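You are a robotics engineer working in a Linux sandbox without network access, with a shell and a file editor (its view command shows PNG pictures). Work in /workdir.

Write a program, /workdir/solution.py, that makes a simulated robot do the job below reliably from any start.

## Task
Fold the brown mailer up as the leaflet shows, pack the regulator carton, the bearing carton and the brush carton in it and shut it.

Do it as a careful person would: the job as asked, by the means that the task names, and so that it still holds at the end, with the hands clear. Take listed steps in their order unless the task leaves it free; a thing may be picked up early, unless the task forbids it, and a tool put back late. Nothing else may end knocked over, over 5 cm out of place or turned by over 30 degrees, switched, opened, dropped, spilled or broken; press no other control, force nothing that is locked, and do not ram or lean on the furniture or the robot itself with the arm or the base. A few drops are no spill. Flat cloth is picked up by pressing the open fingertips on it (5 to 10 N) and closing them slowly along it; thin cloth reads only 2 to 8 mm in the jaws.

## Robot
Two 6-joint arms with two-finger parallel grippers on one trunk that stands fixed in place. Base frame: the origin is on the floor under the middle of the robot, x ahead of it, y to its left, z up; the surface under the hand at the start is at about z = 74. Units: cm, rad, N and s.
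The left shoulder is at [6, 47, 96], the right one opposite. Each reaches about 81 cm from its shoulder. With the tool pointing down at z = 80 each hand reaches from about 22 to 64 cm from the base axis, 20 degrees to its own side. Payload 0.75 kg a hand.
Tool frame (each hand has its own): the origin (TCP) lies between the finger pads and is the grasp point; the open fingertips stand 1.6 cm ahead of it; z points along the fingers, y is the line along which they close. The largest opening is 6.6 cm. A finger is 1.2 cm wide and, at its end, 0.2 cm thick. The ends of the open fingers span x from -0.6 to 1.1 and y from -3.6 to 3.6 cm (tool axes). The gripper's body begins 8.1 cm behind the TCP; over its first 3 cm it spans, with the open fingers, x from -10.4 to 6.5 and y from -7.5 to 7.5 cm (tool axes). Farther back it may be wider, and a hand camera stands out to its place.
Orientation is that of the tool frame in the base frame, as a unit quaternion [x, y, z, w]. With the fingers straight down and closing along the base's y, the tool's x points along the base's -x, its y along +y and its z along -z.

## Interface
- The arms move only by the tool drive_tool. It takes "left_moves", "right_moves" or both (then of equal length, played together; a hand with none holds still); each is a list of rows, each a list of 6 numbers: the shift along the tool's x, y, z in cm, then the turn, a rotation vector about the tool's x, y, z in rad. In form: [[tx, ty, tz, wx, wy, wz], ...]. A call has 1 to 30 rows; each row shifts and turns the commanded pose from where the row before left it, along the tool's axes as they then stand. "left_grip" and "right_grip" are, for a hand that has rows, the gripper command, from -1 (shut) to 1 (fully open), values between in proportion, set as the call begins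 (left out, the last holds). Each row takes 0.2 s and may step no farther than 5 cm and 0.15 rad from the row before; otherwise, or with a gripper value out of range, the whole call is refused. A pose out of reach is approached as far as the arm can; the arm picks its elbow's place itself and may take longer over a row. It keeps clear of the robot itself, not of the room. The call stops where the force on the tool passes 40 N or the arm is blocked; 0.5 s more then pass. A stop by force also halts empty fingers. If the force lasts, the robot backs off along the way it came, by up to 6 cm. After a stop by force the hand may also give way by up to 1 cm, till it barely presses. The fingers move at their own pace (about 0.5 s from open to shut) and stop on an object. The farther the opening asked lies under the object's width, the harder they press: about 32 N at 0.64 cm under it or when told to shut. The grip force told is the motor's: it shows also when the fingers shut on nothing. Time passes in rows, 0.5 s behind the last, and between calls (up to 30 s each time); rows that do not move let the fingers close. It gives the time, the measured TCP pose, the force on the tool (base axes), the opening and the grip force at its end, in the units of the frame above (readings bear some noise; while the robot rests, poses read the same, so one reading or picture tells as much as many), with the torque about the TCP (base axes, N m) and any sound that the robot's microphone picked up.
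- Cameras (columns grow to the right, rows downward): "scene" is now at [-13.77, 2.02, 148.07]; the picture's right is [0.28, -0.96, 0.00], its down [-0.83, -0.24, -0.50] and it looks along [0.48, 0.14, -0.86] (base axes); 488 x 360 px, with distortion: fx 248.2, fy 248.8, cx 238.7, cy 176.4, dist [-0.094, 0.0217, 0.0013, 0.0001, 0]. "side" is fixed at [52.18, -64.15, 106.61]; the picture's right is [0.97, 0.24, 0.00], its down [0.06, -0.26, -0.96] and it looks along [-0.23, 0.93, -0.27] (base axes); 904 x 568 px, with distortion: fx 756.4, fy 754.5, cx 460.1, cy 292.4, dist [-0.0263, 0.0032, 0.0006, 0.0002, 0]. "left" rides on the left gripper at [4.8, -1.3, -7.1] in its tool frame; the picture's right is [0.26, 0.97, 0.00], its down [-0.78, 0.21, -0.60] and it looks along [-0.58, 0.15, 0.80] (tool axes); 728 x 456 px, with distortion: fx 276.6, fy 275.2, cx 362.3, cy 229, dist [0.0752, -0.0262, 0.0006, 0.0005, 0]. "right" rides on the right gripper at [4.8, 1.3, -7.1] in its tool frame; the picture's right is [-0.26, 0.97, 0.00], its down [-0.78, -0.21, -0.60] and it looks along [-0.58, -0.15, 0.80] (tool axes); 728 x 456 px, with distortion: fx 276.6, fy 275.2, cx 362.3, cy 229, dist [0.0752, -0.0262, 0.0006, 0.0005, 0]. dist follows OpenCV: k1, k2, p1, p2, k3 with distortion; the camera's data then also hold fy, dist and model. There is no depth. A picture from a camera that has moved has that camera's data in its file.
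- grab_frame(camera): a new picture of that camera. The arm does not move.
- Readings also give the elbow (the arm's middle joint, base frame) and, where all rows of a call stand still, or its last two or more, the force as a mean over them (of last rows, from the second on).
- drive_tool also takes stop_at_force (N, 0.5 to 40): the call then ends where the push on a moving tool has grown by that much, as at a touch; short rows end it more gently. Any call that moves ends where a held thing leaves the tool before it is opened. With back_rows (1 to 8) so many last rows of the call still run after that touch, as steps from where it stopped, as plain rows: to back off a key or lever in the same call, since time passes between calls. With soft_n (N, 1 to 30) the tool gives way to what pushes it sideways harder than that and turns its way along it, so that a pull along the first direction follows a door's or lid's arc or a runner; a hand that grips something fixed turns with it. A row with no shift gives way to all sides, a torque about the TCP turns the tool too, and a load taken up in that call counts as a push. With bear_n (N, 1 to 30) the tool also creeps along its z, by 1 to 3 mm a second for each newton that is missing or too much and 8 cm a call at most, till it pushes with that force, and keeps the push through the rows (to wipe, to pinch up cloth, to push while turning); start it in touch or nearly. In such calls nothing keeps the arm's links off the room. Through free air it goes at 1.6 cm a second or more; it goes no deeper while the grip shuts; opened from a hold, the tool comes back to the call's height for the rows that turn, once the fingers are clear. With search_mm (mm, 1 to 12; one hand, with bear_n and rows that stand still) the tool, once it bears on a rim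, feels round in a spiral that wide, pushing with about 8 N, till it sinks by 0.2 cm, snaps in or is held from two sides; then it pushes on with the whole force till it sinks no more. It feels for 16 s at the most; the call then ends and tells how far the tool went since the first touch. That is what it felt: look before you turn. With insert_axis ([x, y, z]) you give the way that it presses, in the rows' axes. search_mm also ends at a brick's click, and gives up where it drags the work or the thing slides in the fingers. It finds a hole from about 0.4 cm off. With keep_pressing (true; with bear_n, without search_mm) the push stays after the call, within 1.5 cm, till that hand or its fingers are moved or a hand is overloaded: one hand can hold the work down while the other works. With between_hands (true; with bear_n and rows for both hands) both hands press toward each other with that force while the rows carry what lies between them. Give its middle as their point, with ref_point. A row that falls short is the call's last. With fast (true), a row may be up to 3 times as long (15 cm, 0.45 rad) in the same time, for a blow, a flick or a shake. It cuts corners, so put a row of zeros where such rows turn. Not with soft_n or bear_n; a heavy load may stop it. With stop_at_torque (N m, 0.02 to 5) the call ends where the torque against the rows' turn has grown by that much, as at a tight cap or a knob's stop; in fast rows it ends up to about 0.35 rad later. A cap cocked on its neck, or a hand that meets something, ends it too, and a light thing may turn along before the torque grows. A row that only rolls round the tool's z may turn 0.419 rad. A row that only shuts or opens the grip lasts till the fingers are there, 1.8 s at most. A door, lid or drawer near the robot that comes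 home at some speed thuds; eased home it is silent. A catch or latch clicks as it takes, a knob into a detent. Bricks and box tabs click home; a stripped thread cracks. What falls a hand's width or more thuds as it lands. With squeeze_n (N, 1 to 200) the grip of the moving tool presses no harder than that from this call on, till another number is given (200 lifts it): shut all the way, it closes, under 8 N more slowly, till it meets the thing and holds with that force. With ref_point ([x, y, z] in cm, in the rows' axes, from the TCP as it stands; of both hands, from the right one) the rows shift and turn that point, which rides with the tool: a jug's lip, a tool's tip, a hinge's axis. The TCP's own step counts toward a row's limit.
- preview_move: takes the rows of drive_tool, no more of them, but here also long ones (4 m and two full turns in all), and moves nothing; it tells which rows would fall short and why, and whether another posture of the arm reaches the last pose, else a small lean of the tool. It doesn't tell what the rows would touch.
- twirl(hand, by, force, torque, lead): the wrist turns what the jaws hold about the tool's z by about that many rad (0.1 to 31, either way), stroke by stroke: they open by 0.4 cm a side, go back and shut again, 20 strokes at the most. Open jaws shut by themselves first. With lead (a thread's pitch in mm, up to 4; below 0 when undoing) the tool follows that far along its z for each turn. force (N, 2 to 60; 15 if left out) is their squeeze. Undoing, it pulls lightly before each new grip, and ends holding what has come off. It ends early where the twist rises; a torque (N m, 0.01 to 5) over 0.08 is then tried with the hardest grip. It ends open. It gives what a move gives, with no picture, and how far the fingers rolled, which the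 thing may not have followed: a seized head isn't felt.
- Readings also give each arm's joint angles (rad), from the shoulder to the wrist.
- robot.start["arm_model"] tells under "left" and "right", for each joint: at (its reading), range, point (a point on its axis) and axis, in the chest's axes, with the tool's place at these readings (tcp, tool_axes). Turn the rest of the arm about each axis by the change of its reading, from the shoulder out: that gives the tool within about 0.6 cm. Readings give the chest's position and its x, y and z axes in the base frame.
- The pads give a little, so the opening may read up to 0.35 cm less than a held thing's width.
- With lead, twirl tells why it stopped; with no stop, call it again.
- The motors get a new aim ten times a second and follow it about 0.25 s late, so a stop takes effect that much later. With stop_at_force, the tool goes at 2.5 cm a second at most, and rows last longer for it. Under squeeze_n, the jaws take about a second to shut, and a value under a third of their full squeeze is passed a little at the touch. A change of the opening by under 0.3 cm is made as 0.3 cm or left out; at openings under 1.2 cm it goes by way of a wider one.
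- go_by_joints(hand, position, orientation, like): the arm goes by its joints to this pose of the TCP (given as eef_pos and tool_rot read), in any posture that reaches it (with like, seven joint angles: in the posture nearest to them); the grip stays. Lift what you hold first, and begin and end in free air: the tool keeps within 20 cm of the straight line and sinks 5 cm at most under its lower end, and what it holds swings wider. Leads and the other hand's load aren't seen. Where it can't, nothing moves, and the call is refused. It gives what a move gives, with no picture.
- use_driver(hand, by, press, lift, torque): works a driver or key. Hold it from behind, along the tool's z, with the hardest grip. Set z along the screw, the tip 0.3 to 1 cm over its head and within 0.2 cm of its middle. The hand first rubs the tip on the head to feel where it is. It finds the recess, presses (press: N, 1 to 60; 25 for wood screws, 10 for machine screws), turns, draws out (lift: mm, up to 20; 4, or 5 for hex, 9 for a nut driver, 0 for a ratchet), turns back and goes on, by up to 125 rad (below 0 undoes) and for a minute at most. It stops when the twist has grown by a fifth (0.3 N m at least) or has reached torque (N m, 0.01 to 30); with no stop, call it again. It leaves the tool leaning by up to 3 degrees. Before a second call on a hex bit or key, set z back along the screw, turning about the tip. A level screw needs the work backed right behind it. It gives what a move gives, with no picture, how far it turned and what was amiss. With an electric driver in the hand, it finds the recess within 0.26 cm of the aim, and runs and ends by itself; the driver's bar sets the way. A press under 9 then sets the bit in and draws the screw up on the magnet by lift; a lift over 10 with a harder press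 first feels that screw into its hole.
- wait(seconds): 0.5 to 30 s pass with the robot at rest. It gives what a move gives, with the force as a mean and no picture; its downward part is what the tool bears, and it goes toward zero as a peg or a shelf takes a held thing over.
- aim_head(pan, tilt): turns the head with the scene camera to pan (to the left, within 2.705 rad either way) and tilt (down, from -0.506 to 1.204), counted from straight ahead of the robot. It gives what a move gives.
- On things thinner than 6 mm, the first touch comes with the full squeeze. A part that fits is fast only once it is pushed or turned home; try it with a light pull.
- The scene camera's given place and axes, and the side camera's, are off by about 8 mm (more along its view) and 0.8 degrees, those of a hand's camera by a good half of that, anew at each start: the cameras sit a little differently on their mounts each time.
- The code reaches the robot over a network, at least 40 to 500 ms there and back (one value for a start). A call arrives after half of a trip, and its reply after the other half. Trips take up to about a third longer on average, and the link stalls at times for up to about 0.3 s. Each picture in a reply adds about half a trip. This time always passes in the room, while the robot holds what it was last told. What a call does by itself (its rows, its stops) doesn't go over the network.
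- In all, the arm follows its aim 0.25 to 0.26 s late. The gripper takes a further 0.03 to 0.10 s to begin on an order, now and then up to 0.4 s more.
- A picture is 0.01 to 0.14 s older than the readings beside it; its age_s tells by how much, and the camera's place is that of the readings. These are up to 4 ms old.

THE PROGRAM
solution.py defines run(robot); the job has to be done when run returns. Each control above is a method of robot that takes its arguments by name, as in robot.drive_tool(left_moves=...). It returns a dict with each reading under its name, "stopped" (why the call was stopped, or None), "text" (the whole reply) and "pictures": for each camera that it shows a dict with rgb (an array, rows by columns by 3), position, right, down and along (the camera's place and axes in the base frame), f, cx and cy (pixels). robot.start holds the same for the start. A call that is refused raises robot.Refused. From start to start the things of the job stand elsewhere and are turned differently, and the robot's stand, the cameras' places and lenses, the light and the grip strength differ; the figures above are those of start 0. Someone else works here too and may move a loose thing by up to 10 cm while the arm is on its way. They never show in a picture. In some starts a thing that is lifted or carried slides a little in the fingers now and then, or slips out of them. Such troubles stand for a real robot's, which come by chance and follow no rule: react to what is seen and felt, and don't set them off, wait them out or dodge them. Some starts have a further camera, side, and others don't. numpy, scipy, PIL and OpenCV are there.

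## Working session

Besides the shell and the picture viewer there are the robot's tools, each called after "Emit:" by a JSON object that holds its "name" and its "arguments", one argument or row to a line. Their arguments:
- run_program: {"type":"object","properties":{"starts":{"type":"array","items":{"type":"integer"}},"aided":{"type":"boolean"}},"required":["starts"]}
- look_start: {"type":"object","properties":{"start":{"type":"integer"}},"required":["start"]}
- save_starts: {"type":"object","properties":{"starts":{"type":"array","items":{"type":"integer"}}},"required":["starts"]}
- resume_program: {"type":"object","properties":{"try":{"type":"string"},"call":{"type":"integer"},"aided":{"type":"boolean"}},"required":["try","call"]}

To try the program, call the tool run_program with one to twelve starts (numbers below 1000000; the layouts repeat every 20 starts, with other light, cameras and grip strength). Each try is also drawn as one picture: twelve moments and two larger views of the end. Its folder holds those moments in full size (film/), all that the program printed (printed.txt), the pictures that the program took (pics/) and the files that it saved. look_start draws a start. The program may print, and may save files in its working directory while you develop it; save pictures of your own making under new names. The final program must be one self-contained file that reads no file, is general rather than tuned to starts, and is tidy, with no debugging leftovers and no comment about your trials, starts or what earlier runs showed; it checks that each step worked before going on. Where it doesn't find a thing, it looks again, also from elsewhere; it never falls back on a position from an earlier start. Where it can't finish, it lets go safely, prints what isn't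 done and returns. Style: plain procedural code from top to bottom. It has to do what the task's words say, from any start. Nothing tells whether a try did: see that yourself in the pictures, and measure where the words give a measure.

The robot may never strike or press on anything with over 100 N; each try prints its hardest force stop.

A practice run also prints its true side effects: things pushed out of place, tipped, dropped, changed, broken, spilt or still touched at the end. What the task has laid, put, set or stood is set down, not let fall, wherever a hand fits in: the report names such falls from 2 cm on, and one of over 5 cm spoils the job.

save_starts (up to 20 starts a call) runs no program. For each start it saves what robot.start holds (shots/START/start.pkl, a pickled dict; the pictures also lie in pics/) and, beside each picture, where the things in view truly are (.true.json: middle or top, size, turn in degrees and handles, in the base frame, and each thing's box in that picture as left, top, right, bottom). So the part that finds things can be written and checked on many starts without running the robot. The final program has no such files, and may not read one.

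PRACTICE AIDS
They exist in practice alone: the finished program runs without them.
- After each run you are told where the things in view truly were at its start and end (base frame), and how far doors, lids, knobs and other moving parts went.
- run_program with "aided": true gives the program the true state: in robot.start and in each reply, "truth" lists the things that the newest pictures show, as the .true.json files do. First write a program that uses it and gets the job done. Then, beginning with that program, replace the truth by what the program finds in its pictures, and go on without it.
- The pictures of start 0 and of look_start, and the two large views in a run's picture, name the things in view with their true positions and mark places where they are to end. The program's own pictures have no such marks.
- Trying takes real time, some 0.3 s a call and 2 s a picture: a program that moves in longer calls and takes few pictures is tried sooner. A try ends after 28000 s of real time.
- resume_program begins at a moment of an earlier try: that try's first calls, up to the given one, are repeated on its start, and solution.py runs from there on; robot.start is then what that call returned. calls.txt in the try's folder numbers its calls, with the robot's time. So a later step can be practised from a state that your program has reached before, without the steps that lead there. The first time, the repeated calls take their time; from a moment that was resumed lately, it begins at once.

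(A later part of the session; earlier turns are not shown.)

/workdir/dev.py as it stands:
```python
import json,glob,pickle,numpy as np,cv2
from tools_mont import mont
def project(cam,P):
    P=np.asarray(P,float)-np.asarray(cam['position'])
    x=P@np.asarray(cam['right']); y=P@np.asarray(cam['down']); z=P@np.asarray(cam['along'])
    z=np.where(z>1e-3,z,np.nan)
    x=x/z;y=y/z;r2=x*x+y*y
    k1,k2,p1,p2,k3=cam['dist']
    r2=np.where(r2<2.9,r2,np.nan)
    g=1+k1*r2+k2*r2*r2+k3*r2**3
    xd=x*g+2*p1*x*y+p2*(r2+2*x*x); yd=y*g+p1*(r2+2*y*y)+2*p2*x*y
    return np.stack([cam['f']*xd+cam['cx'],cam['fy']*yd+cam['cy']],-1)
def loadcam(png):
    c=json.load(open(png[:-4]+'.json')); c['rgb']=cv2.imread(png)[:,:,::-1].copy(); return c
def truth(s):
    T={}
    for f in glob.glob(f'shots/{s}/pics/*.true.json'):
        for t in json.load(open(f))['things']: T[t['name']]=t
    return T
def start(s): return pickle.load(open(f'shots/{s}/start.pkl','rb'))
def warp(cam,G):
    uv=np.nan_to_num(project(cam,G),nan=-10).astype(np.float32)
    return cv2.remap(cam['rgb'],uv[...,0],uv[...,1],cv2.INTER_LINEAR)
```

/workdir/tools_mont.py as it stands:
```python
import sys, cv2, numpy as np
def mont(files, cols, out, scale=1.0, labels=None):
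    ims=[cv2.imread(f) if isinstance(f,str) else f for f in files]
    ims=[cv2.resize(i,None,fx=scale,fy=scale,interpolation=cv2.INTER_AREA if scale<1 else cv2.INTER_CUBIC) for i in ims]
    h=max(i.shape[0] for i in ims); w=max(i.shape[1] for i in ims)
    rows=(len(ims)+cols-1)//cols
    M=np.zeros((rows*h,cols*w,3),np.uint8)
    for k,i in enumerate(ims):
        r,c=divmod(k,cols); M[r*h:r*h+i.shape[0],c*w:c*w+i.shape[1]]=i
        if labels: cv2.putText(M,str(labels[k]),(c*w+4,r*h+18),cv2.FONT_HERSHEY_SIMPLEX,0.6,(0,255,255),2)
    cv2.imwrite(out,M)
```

View /workdir/runs/002_start10/film.png

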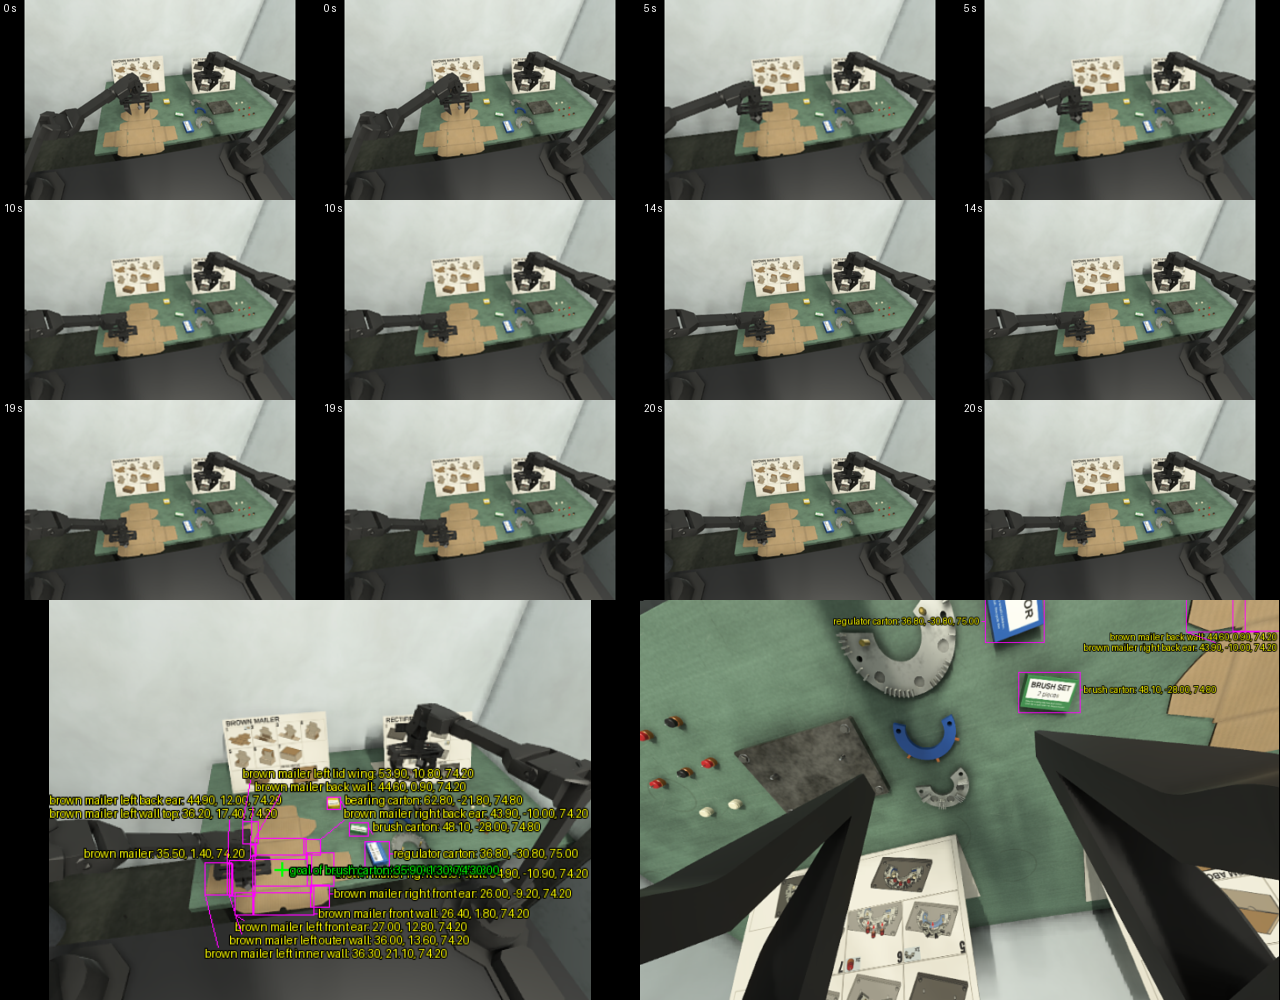

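```bash
cd /workdir; python3 -c "
from dev import *
d='runs/002_start10/pics/'
mont([d+'016_left.png',d+'021_left.png',d+'017_side.png',d+'022_side.png'],2,'tmp/a.png')"; cat runs/002_start10/pics/021_left.json
```

```text
{"position": [25.44, 9.47, 82.93], "right": [-0.2576, 0.9662, -0.0115], "down": [0.7714, 0.2129, 0.5997], "along": [0.5819, 0.1457, -0.8002], "f": 276.6, "cx": 362.3, "cy": 229.0, "fy": 275.2, "dist": [0.0752, -0.0262, 0.0006, 0.0005, 0], "model": "radial", "age_s": 0.02}
```

View /workdir/tmp/a.png

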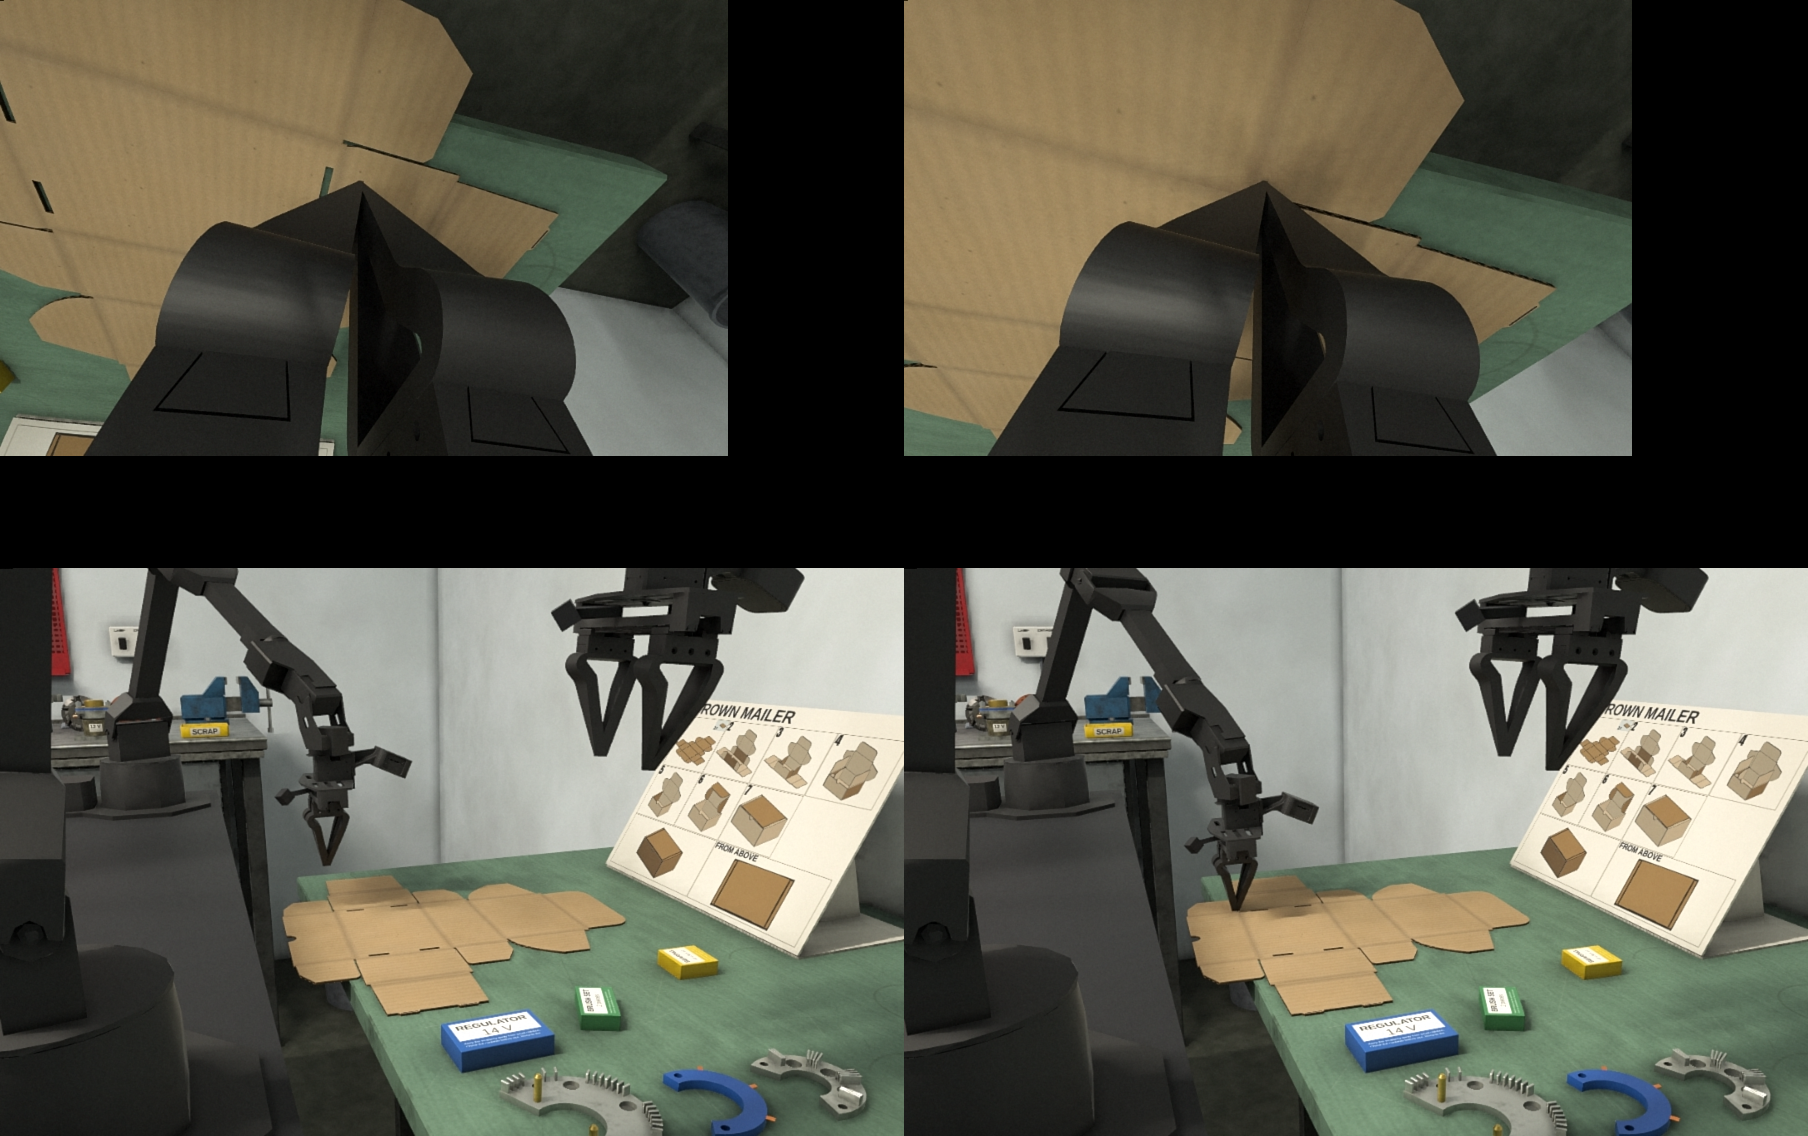

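```bash
cd /workdir; cat > kin.py <<'E'
import numpy as np
from scipy.spatial.transform import Rotation as Rot

SIDE = {'left': 1.0, 'right': -1.0}
UPPER, BEND, FORE, HAND = 30.594, 0.1974, 30.0, 19.97
Q_LOW = np.array([-3.05, -1.81, 0.035, -3.05, -1.83, -3.05])
Q_HIGH = np.array([3.05, 1.221, 3.10, 3.05, 2.19, 3.05])

def rx(a):
    c, s = np.cos(a), np.sin(a); return np.array([[1, 0, 0], [0, c, -s], [0, s, c]])
def ry(a):
    c, s = np.cos(a), np.sin(a); return np.array([[c, 0, s], [0, 1, 0], [-s, 0, c]])
def rz(a):
    c, s = np.cos(a), np.sin(a); return np.array([[c, -s, 0], [s, c, 0], [0, 0, 1]])
def shoulder(h): return np.array([6.0, 47.0 * SIDE[h], 96.0])
def fk(h, q, links=False):
    s = -SIDE[h]
    A = rz(s * q[0])
    e = shoulder(h) + A @ ry(q[1] + BEND) @ [0, 0, UPPER]
    F = A @ ry(q[1] + q[2])
    w = e + F[:, 2] * FORE
    R = F @ rz(s * q[3]) @ ry(q[4]) @ rz(s * q[5])
    if links: return e, w, w + R[:, 2] * HAND, R
    return w + R[:, 2] * HAND, R
def ik(h, p, R, near=None):
    s = -SIDE[h]
    d = np.asarray(p) - R[:, 2] * HAND - shoulder(h)
    az = np.arctan2(d[1], d[0]); r = np.hypot(d[0], d[1]); L = np.hypot(r, d[2])
    if L > UPPER + FORE - 0.02: return None
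    up = np.arctan2(r, d[2]) - np.arccos(np.clip((UPPER**2 + L*L - FORE**2) / (2*UPPER*L), -1, 1))
    fo = np.arctan2(r - UPPER*np.sin(up), d[2] - UPPER*np.cos(up))
    M = (rz(az) @ ry(fo)).T @ R
    b = np.arccos(np.clip(M[2, 2], -1, 1)); a = np.arctan2(M[1, 2], M[0, 2]); c = np.arctan2(M[2, 1], -M[2, 0])
    wrap = lambda x: (x + np.pi) % (2*np.pi) - np.pi
    c1 = np.array([s*az, up - BEND, fo - up + BEND, s*a, b, s*c])
    c2 = np.array([s*az, up - BEND, fo - up + BEND, s*wrap(a+np.pi), -b, s*wrap(c+np.pi)])
    if near is None: return c1
    return min((c1, c2), key=lambda q: np.abs(q - near).sum())
def joints(r, h): return np.array(r[h + '_joint angles'])[[0, 1, 3, 4, 5, 6]]
def pose(r, h): return np.array(r[h + '_eef_pos']), Rot.from_quat(r[h + '_tool_rot']).as_matrix()
E
python3 - <<'E'
from dev import *
from kin import *
for s in range(0,20,3):
    d=start(s)
    for h in SIDE:
        q=joints(d,h); p,R=pose(d,h); p2,R2=fk(h,q)
        print(s,h,np.round(p2-p,2),np.degrees(Rot.from_matrix(R2@R.T).as_rotvec()).round(2),(ik(h,p,R,q)-q).round(3),d['chest position'])
E
pip list 2>/dev/null | head -30; which gcc g++ cc
```

```text
0 left [ 0.02 -0.02  0.01] [0.01 0.18 0.  ] [ 0.001 -0.003  0.003 -0.002 -0.004  0.001] [0.02, 0.01, 96.02]
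0 right [0.03 0.03 0.04] [ 0.09 -0.05 -0.06] [ 0.    -0.     0.002 -0.     0.    -0.001] [0.02, 0.01, 96.02]
3 left [ 0.03 -0.07  0.06] [-0.13  0.   -0.11] [ 0.    -0.001  0.003 -0.002 -0.001  0.002] [0.02, -0.02, 96.0]
3 right [-0.    0.06 -0.01] [-0.07  0.01  0.12] [-0.001 -0.002  0.003  0.001 -0.002  0.001] [0.02, -0.02, 96.0]
6 left [ 0.05 -0.03  0.05] [-0.06 -0.05  0.  ] [-0.    -0.001  0.003 -0.001 -0.001 -0.   ] [-0.01, -0.01, 96.0]
6 right [ 0.05 -0.02  0.06] [ 0.09  0.1  -0.  ] [ 0.002 -0.001  0.003 -0.002 -0.002  0.002] [-0.01, -0.01, 96.0]
9 left [-0.01 -0.04  0.01] [-0.01 -0.02 -0.08] [-0.001 -0.002  0.004  0.    -0.002  0.001] [-0.01, 0.01, 96.01]
9 right [0.07 0.01 0.04] [0.05 0.03 0.12] [ 0.001 -0.002  0.004 -0.001 -0.002  0.003] [-0.01, 0.01, 96.01]
12 left [ 0.01 -0.04 -0.  ] [-0.01  0.11 -0.06] [ 0.    -0.002  0.002 -0.002 -0.002  0.001] [-0.02, -0.01, 96.01]
12 right [-0.03  0.02 -0.  ] [0.06 0.11 0.06] [-0.    -0.     0.    -0.002 -0.     0.001] [-0.02, -0.01, 96.01]
15 left [-0.03 -0.05 -0.04] [0.02 0.03 0.06] [-0.001 -0.002  0.003 -0.    -0.001 -0.002] [-0.01, -0.01, 96.01]
15 right [0.03 0.02 0.03] [ 0.08 -0.05 -0.  ] [ 0.    -0.     0.001 -0.001 -0.     0.001] [-0.01, -0.01, 96.01]
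18 left [ 0.04 -0.04  0.01] [-0.14 -0.03 -0.  ] [ 0.    -0.001  0.002 -0.002  0.     0.   ] [-0.0, -0.02, 96.01]
18 right [-0.01  0.04 -0.08] [-0.07  0.16 -0.12] [ 0.    -0.004  0.004 -0.002 -0.003 -0.002] [-0.0, -0.02, 96.01]which: no gcc in (/usr/local/sbin:/usr/local/bin:/usr/sbin:/usr/bin:/sbin:/bin)
which: no g++ in (/usr/local/sbin:/usr/local/bin:/usr/sbin:/usr/bin:/sbin:/bin)
which: no cc in (/usr/local/sbin:/usr/local/bin:/usr/sbin:/usr/bin:/sbin:/bin)
```

```bash
cd /workdir; cat > mot0.py <<'E'
import numpy as np, pickle
from kin import *
S = {}
def unit(v):
    v = np.asarray(v, float); return v / np.linalg.norm(v)
def frame(z, y):
    z = unit(z); y = np.asarray(y, float); y = unit(y - z * (y @ z))
    return np.column_stack([np.cross(y, z), y, z])
def begin(robot):
    S['r'] = robot.start; S['cmd'] = {h: pose(robot.start, h) for h in SIDE}; S['log'] = []
def between(a, b, t):
    w = Rot.from_matrix(a[1].T @ b[1]).as_rotvec()
    return a[0] + (b[0] - a[0]) * t, a[1] @ Rot.from_rotvec(w * t).as_matrix()
def steps(a, b, step, turn=0.13):
    return int(max(1, np.ceil(np.linalg.norm(b[0]-a[0]) / step), np.ceil(Rot.from_matrix(a[1].T @ b[1]).magnitude() / turn)))
def drive(robot, paths, grips={}, step=3.0, **opt):
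    dense = {h: [S['cmd'][h]] for h in paths}
    for k in range(max(len(v) for v in paths.values())):
        ends = {h: (dense[h][-1], v[min(k, len(v)-1)]) for h, v in paths.items()}
        n = max(steps(a, b, step) for a, b in ends.values())
        for h, (a, b) in ends.items():
            dense[h] += [between(a, b, (i+1)/n) for i in range(n)]
    total = len(dense[h]) - 1
    for i0 in range(0, total, 30):
        args = dict(opt)
        for h, v in dense.items():
            seg = v[i0:i0+31]
            args[h+'_moves'] = [[round(float(x), 5) for x in (*(a[1].T @ (b[0]-a[0])), *Rot.from_matrix(a[1].T @ b[1]).as_rotvec())] for a, b in zip(seg, seg[1:])]
            S['cmd'][h] = seg[-1]
            if h in grips: args[h+'_grip'] = grips[h]
        r = S['r'] = robot.drive_tool(**args)
        S['log'].append((dict(S['cmd']), {k: v for k, v in r.items() if k != 'pictures'}))
        if r['stopped'] or 'short' in r['text']:
            print('STOP', r['stopped'], [l for l in r['text'].split('\n') if 'short' in l or 'stop' in l])
    return r
def look(robot, c):
    r = robot.grab_frame(camera=c)
    S['log'].append(('pic', c, r['pictures'][c], r.get('truth')))
    return r['pictures'][c]
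E
cat > solution.py <<'E'
import sys; sys.path.insert(0,'/workdir')
from mot0 import *
def run(robot):
    begin(robot)
    P=lambda *a:np.array(a,float)
    for h,s in (('left',1),('right',-1)):
        for p,z,y in [
            (P(35,3*s,98),(0,0,-1),(0,1,0)),
            (P(27,3*s,96),(0,0,-1),(0,1,0)),
            (P(45,3*s,96),(-0.4,0,-1),(0,1,0)),
            (P(38,12*s,92),(-0.4,0,-1),(0,1,0)),
            (P(35,0,88),(0,-0.7*s,-1),(0,1,0)),
            (P(35,-8*s,86),(0,-1*s,-1),(0,1,0)),
            (P(35,5*s,88),(0,0,-1),(s,1,0)),
            (P(35,5*s,90),(0,0,-1),(s,0,0)),
            (P(35,0,84),(0,-0.7*s,-1),(s,0,0)),
            (P(35,15*s,84),(0,0.3*s,-1),(s,0,0)),
            (P(30,8*s,84),(0.5,-0.3*s,-1),(s,0.5,0)),
            (P(40,8*s,84),(-0.5,-0.3*s,-1),(s,1,0)),
            (P(35,5*s,82),(0,0,-1),(0,1,0)),
            ]:
            drive(robot,{h:[(p,frame(z,y))]})
            look(robot,h)
        drive(robot,{h:[(P(35,5*s,100),frame((0,0,-1),(0,1,0))),(P(32,35*s,100),frame((0,0,-1),(0,1,0)))]})
    look(robot,'scene')
    pickle.dump(S['log'],open('log.pkl','wb'))
E
```

```text
(no output)
```

Emit:
{"name": "run_program", "arguments": {
  "starts": [10,15],
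  "aided": true
}}

```text
start 10: the program ran to its end; ended at 57 s after 55 calls; force stops 0; side effects: none; picture: runs/003_start10/film.png
truly, at the start (base frame, cm): brown mailer middle [35.5, 1.3, 74.1], turned -93.0 degrees; regulator carton middle [36.8, -30.8, 75.0], turned 1.0 degrees; brown mailer inside top [35.9, 1.3, 74.3], turned -93.0 degrees; bearing carton middle [62.8, -21.8, 74.8], turned 87.0 degrees; brush carton middle [48.1, -28.0, 74.8], turned 67.0 degrees; brown mailer front wall middle [26.4, 1.7, 74.1], turned to -0.0 degrees (shut 90.0, open 0.0); brown mailer back wall middle [44.6, 0.9, 74.1], turned to -0.0 degrees (shut 90.0, open 0.0); brown mailer right outer wall middle [34.9, -10.9, 74.1], turned to -0.0 degrees (shut 90.0, open 0.0); brown mailer left outer wall middle [36.0, 13.6, 74.1], turned to -0.0 degrees (shut 90.0, open 0.0); large heat sink middle [39.2, -43.3, 75.4], turned -84.0 degrees; brown mailer right front ear middle [26.0, -9.3, 74.1], turned to -0.0 degrees (shut 90.0, open 0.0); brown mailer right back ear middle [43.9, -10.1, 74.1], turned to 0.0 degrees (shut 90.0, open 0.0); brown mailer left front ear middle [27.0, 12.7, 74.1], turned to -0.0 degrees (shut 90.0, open 0.0); lead frame middle [49.9, -44.6, 74.4], turned -98.0 degrees; brown mailer left back ear middle [44.9, 11.9, 74.1], turned to 0.0 degrees (shut 90.0, open 0.0); brown mailer right wall top middle [34.8, -14.7, 74.1], turned to 0.0 degrees (shut 90.0, open 0.0)
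truly, at the end (base frame, cm): brown mailer middle [35.5, 1.3, 74.1], turned -93.0 degrees; regulator carton middle [36.8, -30.8, 75.0], turned 1.0 degrees; brown mailer inside top [35.9, 1.3, 74.3], turned -93.0 degrees; bearing carton middle [62.8, -21.8, 74.8], turned 87.0 degrees; brush carton middle [48.1, -28.0, 74.8], turned 67.0 degrees; large heat sink middle [39.2, -43.3, 75.4], turned -84.0 degrees; brown mailer left inner wall middle [36.3, 21.1, 74.1], turned to 0.0 degrees (shut 90.0, open 0.0); brown mailer right inner wall middle [34.6, -18.4, 74.1], turned to 0.0 degrees (shut 90.0, open 0.0); brown mailer left wall top middle [36.2, 17.4, 74.1], turned to 0.0 degrees (shut 90.0, open 0.0); brown mailer right wall top middle [34.8, -14.7, 74.1], turned to 0.0 degrees (shut 90.0, open 0.0); brown mailer left front ear middle [27.0, 12.7, 74.1], turned to -0.0 degrees (shut 90.0, open 0.0); brown mailer left outer wall middle [36.0, 13.6, 74.1], turned to -0.0 degrees (shut 90.0, open 0.0); lead frame middle [49.9, -44.6, 74.4], turned -98.0 degrees; brown mailer right outer wall middle [34.9, -10.9, 74.1], turned to -0.0 degrees (shut 90.0, open 0.0); brown mailer right front ear middle [26.0, -9.3, 74.1], turned to -0.0 degrees (shut 90.0, open 0.0); brown mailer left back ear middle [44.9, 11.9, 74.1], turned to 0.0 degrees (shut 90.0, open 0.0)
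truly, parts that move: brown mailer front wall turns from 90 (shut) to 0 (open) degrees: -0 at the start, -0 to -0 on the way, -0 at the end; brown mailer back wall turns from 90 (shut) to 0 (open) degrees: -0 at the start, -0 to -0 on the way, -0 at the end; brown mailer right outer wall turns from 90 (shut) to 0 (open) degrees: -0 at the start, -0 to -0 on the way, -0 at the end; brown mailer left outer wall turns from 90 (shut) to 0 (open) degrees: -0 at the start, -0 to -0 on the way, -0 at the end; brown mailer right front ear turns from 90 (shut) to 0 (open) degrees: -0 at the start, -0 to -0 on the way, -0 at the end; brown mailer right back ear turns from 90 (shut) to 0 (open) degrees: 0 at the start, 0 to 0 on the way, 0 at the end; brown mailer left front ear turns from 90 (shut) to 0 (open) degrees: -0 at the start, -0 to -0 on the way, -0 at the end; brown mailer left back ear turns from 90 (shut) to 0 (open) degrees: 0 at the start, 0 to 0 on the way, 0 at the end
STOP None ['left hand out of reach, approached as far as the arm can: row 4 (row 4: the arm is stretched; short by 0.8 cm and 0.017 rad)']
STOP None ["left hand out of reach, approached as far as the arm can: row 8 (row 8: the arm would meet the robot's body; short by 0.8 cm and 0.087 rad)"]
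STOP None ['right hand out of reach, approached as far as the arm can: row 4 (row 4: the arm is stretched; short by 0.8 cm and 0.017 rad)']
STOP None ["right hand out of reach, approached as far as the arm can: row 8 (row 8: the arm would meet the robot's body; short by 0.8 cm and 0.087 rad)"]

start 15: the program ran to its end; ended at 73 s after 55 calls; force stops 0; side effects: none; picture: runs/003_start15/film.png
truly, at the start (base frame, cm): brown mailer middle [31.1, 2.8, 74.1], turned -92.0 degrees; regulator carton middle [24.9, -29.9, 75.0], turned 90.0 degrees; brown mailer inside top [31.5, 2.8, 74.3], turned -92.0 degrees; bearing carton middle [40.4, -29.4, 74.8], turned -38.0 degrees; brush carton middle [50.4, -17.2, 74.8], turned 179.0 degrees; lead frame middle [39.9, -44.6, 74.4], turned -98.0 degrees; brown mailer back wall middle [40.2, 2.4, 74.1], turned to -0.0 degrees (shut 90.0, open 0.0); small heat sink middle [48.6, -44.8, 74.7], turned -80.0 degrees; large heat sink middle [29.2, -43.3, 75.4], turned -84.0 degrees; brown mailer right back ear middle [39.6, -8.6, 74.1], turned to 0.0 degrees (shut 90.0, open 0.0); brown mailer right outer wall middle [30.6, -9.5, 74.1], turned to -0.0 degrees (shut 90.0, open 0.0); brown mailer left back ear middle [40.5, 13.4, 74.1], turned to 0.0 degrees (shut 90.0, open 0.0); brown mailer front wall middle [22.0, 3.2, 74.1], turned to 0.0 degrees (shut 90.0, open 0.0); brown mailer lid middle [49.1, 2.1, 74.1], turned to -0.0 degrees (shut 90.0, open 0.0); brown mailer left outer wall middle [31.6, 15.1, 74.1], turned to -0.0 degrees (shut 90.0, open 0.0); brown mailer right wall top middle [30.5, -13.3, 74.1], turned to 0.0 degrees (shut 90.0, open 0.0)
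truly, at the end (base frame, cm): brown mailer middle [31.1, 2.8, 74.1], turned -92.0 degrees; regulator carton middle [24.9, -29.9, 75.0], turned 90.0 degrees; brown mailer inside top [31.5, 2.8, 74.3], turned -92.0 degrees; bearing carton middle [40.4, -29.4, 74.8], turned -38.0 degrees; brush carton middle [50.4, -17.2, 74.8], turned 179.0 degrees; large heat sink middle [29.2, -43.3, 75.4], turned -84.0 degrees; brown mailer left inner wall middle [31.9, 22.6, 74.1], turned to 0.0 degrees (shut 90.0, open 0.0); lead frame middle [39.9, -44.6, 74.4], turned -98.0 degrees; brown mailer left wall top middle [31.7, 18.9, 74.1], turned to 0.0 degrees (shut 90.0, open 0.0); brown mailer right inner wall middle [30.3, -17.0, 74.1], turned to 0.0 degrees (shut 90.0, open 0.0); brown mailer left outer wall middle [31.6, 15.1, 74.1], turned to -0.0 degrees (shut 90.0, open 0.0); brown mailer left front ear middle [22.6, 14.1, 74.1], turned to -0.0 degrees (shut 90.0, open 0.0); brown mailer right wall top middle [30.5, -13.3, 74.1], turned to 0.0 degrees (shut 90.0, open 0.0); small heat sink middle [48.6, -44.8, 74.7], turned -80.0 degrees; brown mailer left back ear middle [40.5, 13.4, 74.1], turned to 0.0 degrees (shut 90.0, open 0.0); brown mailer right outer wall middle [30.6, -9.5, 74.1], turned to -0.0 degrees (shut 90.0, open 0.0)
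truly, parts that move: brown mailer back wall turns from 90 (shut) to 0 (open) degrees: -0 at the start, -0 to -0 on the way, -0 at the end; brown mailer right back ear turns from 90 (shut) to 0 (open) degrees: 0 at the start, 0 to 0 on the way, 0 at the end; brown mailer right outer wall turns from 90 (shut) to 0 (open) degrees: -0 at the start, -0 to -0 on the way, -0 at the end; brown mailer left back ear turns from 90 (shut) to 0 (open) degrees: 0 at the start, 0 to 0 on the way, 0 at the end; brown mailer front wall turns from 90 (shut) to 0 (open) degrees: 0 at the start, 0 to 0 on the way, 0 at the end; brown mailer lid turns from 90 (shut) to 0 (open) degrees: -0 at the start, -0 to -0 on the way, -0 at the end; brown mailer left outer wall turns from 90 (shut) to 0 (open) degrees: -0 at the start, -0 to -0 on the way, -0 at the end; brown mailer right wall top turns from 90 (shut) to 0 (open) degrees: 0 at the start, 0 to 0 on the way, 0 at the end
STOP None ['left hand out of reach, approached as far as the arm can: row 4 (row 4: the arm is stretched; short by 0.9 cm and 0.017 rad)']
STOP None ["left hand out of reach, approached as far as the arm can: row 8 (row 8: the arm would meet the robot's body; short by 0.8 cm and 0.087 rad)"]
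STOP None ['right hand out of reach, approached as far as the arm can: row 4 (row 4: the arm is stretched; short by 1.0 cm and 0.017 rad)']
STOP None ["right hand out of reach, approached as far as the arm can: row 8 (row 8: the arm would meet the robot's body; short by 1.0 cm and 0.105 rad)"]
```

```bash
ls /workdir/runs /workdir/runs/*15
```

```text
/workdir/runs:
002_start10
003_start10
003_start15

/workdir/runs/003_start15:
calls.txt
film
film.png
log.pkl
pics
printed.txt
solution.py
```

```bash
cd /workdir; python3 - <<'E'
from dev import *
from kin import *
L=pickle.load(open('runs/003_start10/log.pkl','rb'))
pics=[l for l in L if l[0]=='pic']
mont([p[2]['rgb'][:,:,::-1] for p in pics[:12]],4,'tmp/a.png',scale=0.6,labels=range(12))
np.set_printoptions(linewidth=200,suppress=True)
prev={}
for l in L:
    if l[0]=='pic': continue
    cmd,r=l
    for h in SIDE:
        q=joints(r,h); qc=ik(h,*cmd[h],q)
        if h in prev and np.abs(q-prev[h]).max()>0.02 and qc is not None:
            print(h,np.round((qc-q)*1000).astype(int),np.sign(q-prev[h]).astype(int),np.round(q,2),r[h+'_contact_force'])
        prev[h]=q
E
```

```text
left [  1 -20  15   0  -8   3] [ 1 -1  1  0 -1  1] [1.12 0.49 1.22 0.   1.44 1.12] [1.9, -6.3, 0.5]
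left [-127  207 -380   64  282  -89] [-1 -1  1 -1 -1 -1] [0.85 0.46 1.47 0.19 1.4  0.81] [4.2, -3.8, -0.1]
left [-142  102 -213   82  269  -69] [ 1 -1  1  1 -1 -1] [1.03 0.41 1.8  0.56 0.39 0.52] [-0.3, -0.3, 0.8]
left [-121   88 -235 -160  264  217] [ 1  1 -1  1 -1 -1] [1.08 0.62 1.62 1.05 0.29 0.08] [-3.2, 3.6, 1.1]
left [-144  101 -269  147  209 -219] [ 1 -1 -1 -1  1  1] [ 1.11  0.52  1.52 -0.15  1.06  0.4 ] [-0.2, 0.1, -1.3]
left [-149  118 -293  145  214 -211] [ 1 -1 -1  1  1 -1] [ 1.12  0.48  1.51 -0.14  1.11 -0.39] [-0.2, 0.8, -2.4]
left [-135   90 -204   -4  273   24] [-1  1  1  1 -1 -1] [ 1.02  0.49  1.82  0.73  0.3  -1.25] [-0.1, -0.2, 1.2]
left [-138  101 -229  107  173 -245] [ 1 -1 -1 -1  1  1] [ 1.05  0.48  1.73 -0.29  1.12 -0.34] [-2.4, 3.3, -0.1]
left [-142  -28  -81  319  -82 -363] [ 1 -1  1 -1 -1  1] [ 1.29  0.37  2.08 -1.04  0.53  1.06] [3.5, -1.6, -0.6]
left [ -92  148 -269   86  187  -13] [-1  1 -1  1  1 -1] [ 0.76  0.69  1.36  0.41  1.25 -0.19] [-3.3, 3.8, 0.7]
left [-118   66 -182  138  112 -151] [ 1 -1  1 -1 -1  1] [ 1.08  0.64  1.5  -0.14  1.01  1.12] [-2.7, 4.5, 1.0]
left [-193  178 -169  108   49 -181] [-1 -1  1  1  1 -1] [ 0.62 -0.4   2.18 -0.11  1.3   0.61] [1.9, -1.7, 0.5]
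right [-3 -1  0  7 -6 -2] [ 1  1 -1 -1  1  1] [ 0.99  0.64  0.88 -0.01  1.63  0.99] [-3.9, -5.4, -1.5]
right [ -4 -32  18   7 -13  -4] [ 1 -1  1  0 -1  1] [ 1.13  0.51  1.21 -0.01  1.45  1.13] [2.2, 5.7, 0.9]
right [-127  200 -382   80  284  -93] [-1 -1  1 -1 -1 -1] [0.85 0.46 1.47 0.17 1.39 0.81] [3.5, 4.4, -1.0]
right [-139   94 -215  105  271  -80] [ 1 -1  1  1 -1 -1] [1.02 0.42 1.8  0.53 0.38 0.53] [0.0, 1.0, 1.4]
right [-125   79 -221  -96  270  153] [ 1  1 -1  1 -1 -1] [1.08 0.63 1.6  0.99 0.28 0.14] [-2.3, -3.6, 0.9]
right [-141   89 -263  154  207 -220] [ 1 -1 -1 -1  1  1] [ 1.11  0.53  1.51 -0.15  1.06  0.4 ] [1.2, 2.1, -1.9]
right [-149  106 -291  159  221 -222] [ 1 -1 -1 -1  1 -1] [ 1.12  0.5   1.51 -0.16  1.1  -0.38] [1.4, 2.7, -1.6]
right [-132   84 -204   10  273   22] [-1 -1  1  1 -1 -1] [ 1.02  0.5   1.82  0.72  0.3  -1.25] [-0.2, 0.3, 1.3]
right [-135   90 -227  114  173 -246] [ 1 -1 -1 -1  1  1] [ 1.05  0.49  1.73 -0.3   1.12 -0.34] [-2.7, -4.1, 0.9]
right [-142  -40  -90  342  -76 -377] [ 1 -1  1 -1 -1  1] [ 1.29  0.38  2.09 -1.06  0.52  1.08] [0.4, 2.4, -1.4]
right [ -92  136 -260  103  187  -26] [-1  1 -1  1  1 -1] [ 0.76  0.7   1.35  0.39  1.25 -0.18] [-2.9, -2.9, 0.6]
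right [-113   54 -177  147  116 -153] [ 1 -1  1 -1 -1  1] [ 1.08  0.65  1.49 -0.15  1.01  1.12] [-1.9, -4.0, 0.8]
right [-195  169 -162  119   41 -188] [-1 -1  1  1  1 -1] [ 0.63 -0.39  2.17 -0.12  1.31  0.62] [2.2, 1.6, 0.0]
```

View /workdir/tmp/a.png

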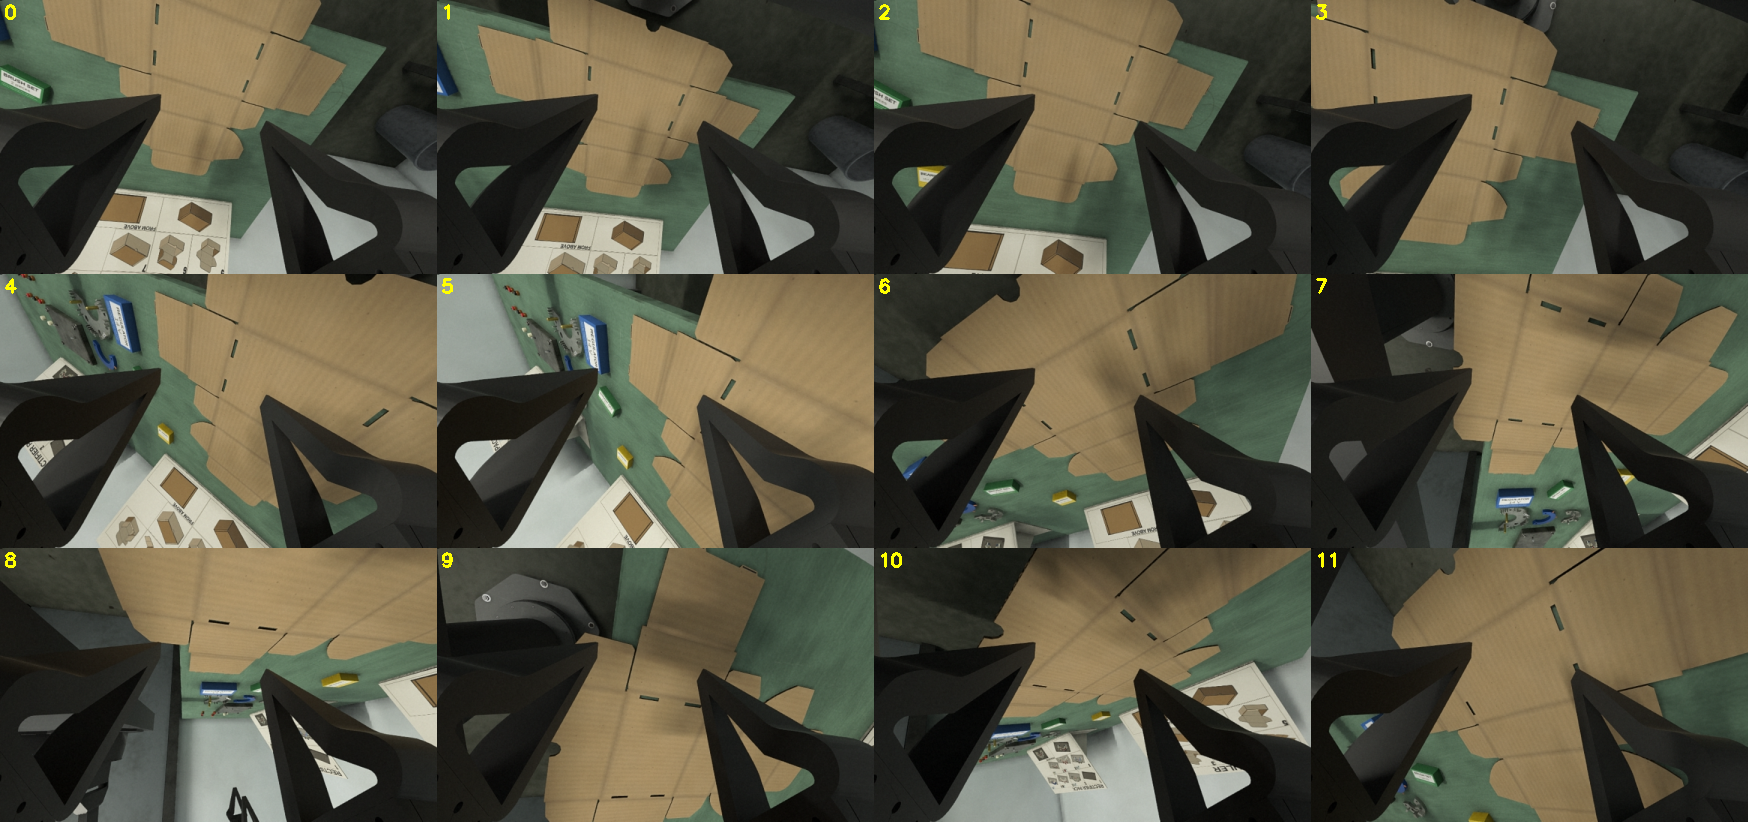

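```bash
cd /workdir; python3 - <<'E'
from dev import *
from kin import *
L=pickle.load(open('runs/003_start10/log.pkl','rb'))
pics=[l for l in L if l[0]=='pic']
T=truth(10); m=T['brown mailer']; c=np.array(m['centre']); a=np.radians(-92.6)
k=22
us=np.arange(-26,26,1/k); vs=np.arange(32,-15,-1/k)
U,V=np.meshgrid(us,vs)
G=np.stack([c[0]+U*np.cos(a)-V*np.sin(a),c[1]+U*np.sin(a)+V*np.cos(a),np.full(U.shape,74.3)],-1)
ims=[]
for cam in (start(10)['pictures']['side'],pics[1][2]):
    im=warp(cam,G)[:,:,::-1].copy()
    for u in range(-25,26,5):
        for v in range(-15,32,5): cv2.drawMarker(im,(int((u+26)*k),int((32-v)*k)),(0,0,255),cv2.MARKER_CROSS,8)
    ims.append(im)
mont(ims,2,'tmp/a.png',scale=0.85)
E
```

```text
(no output)
```

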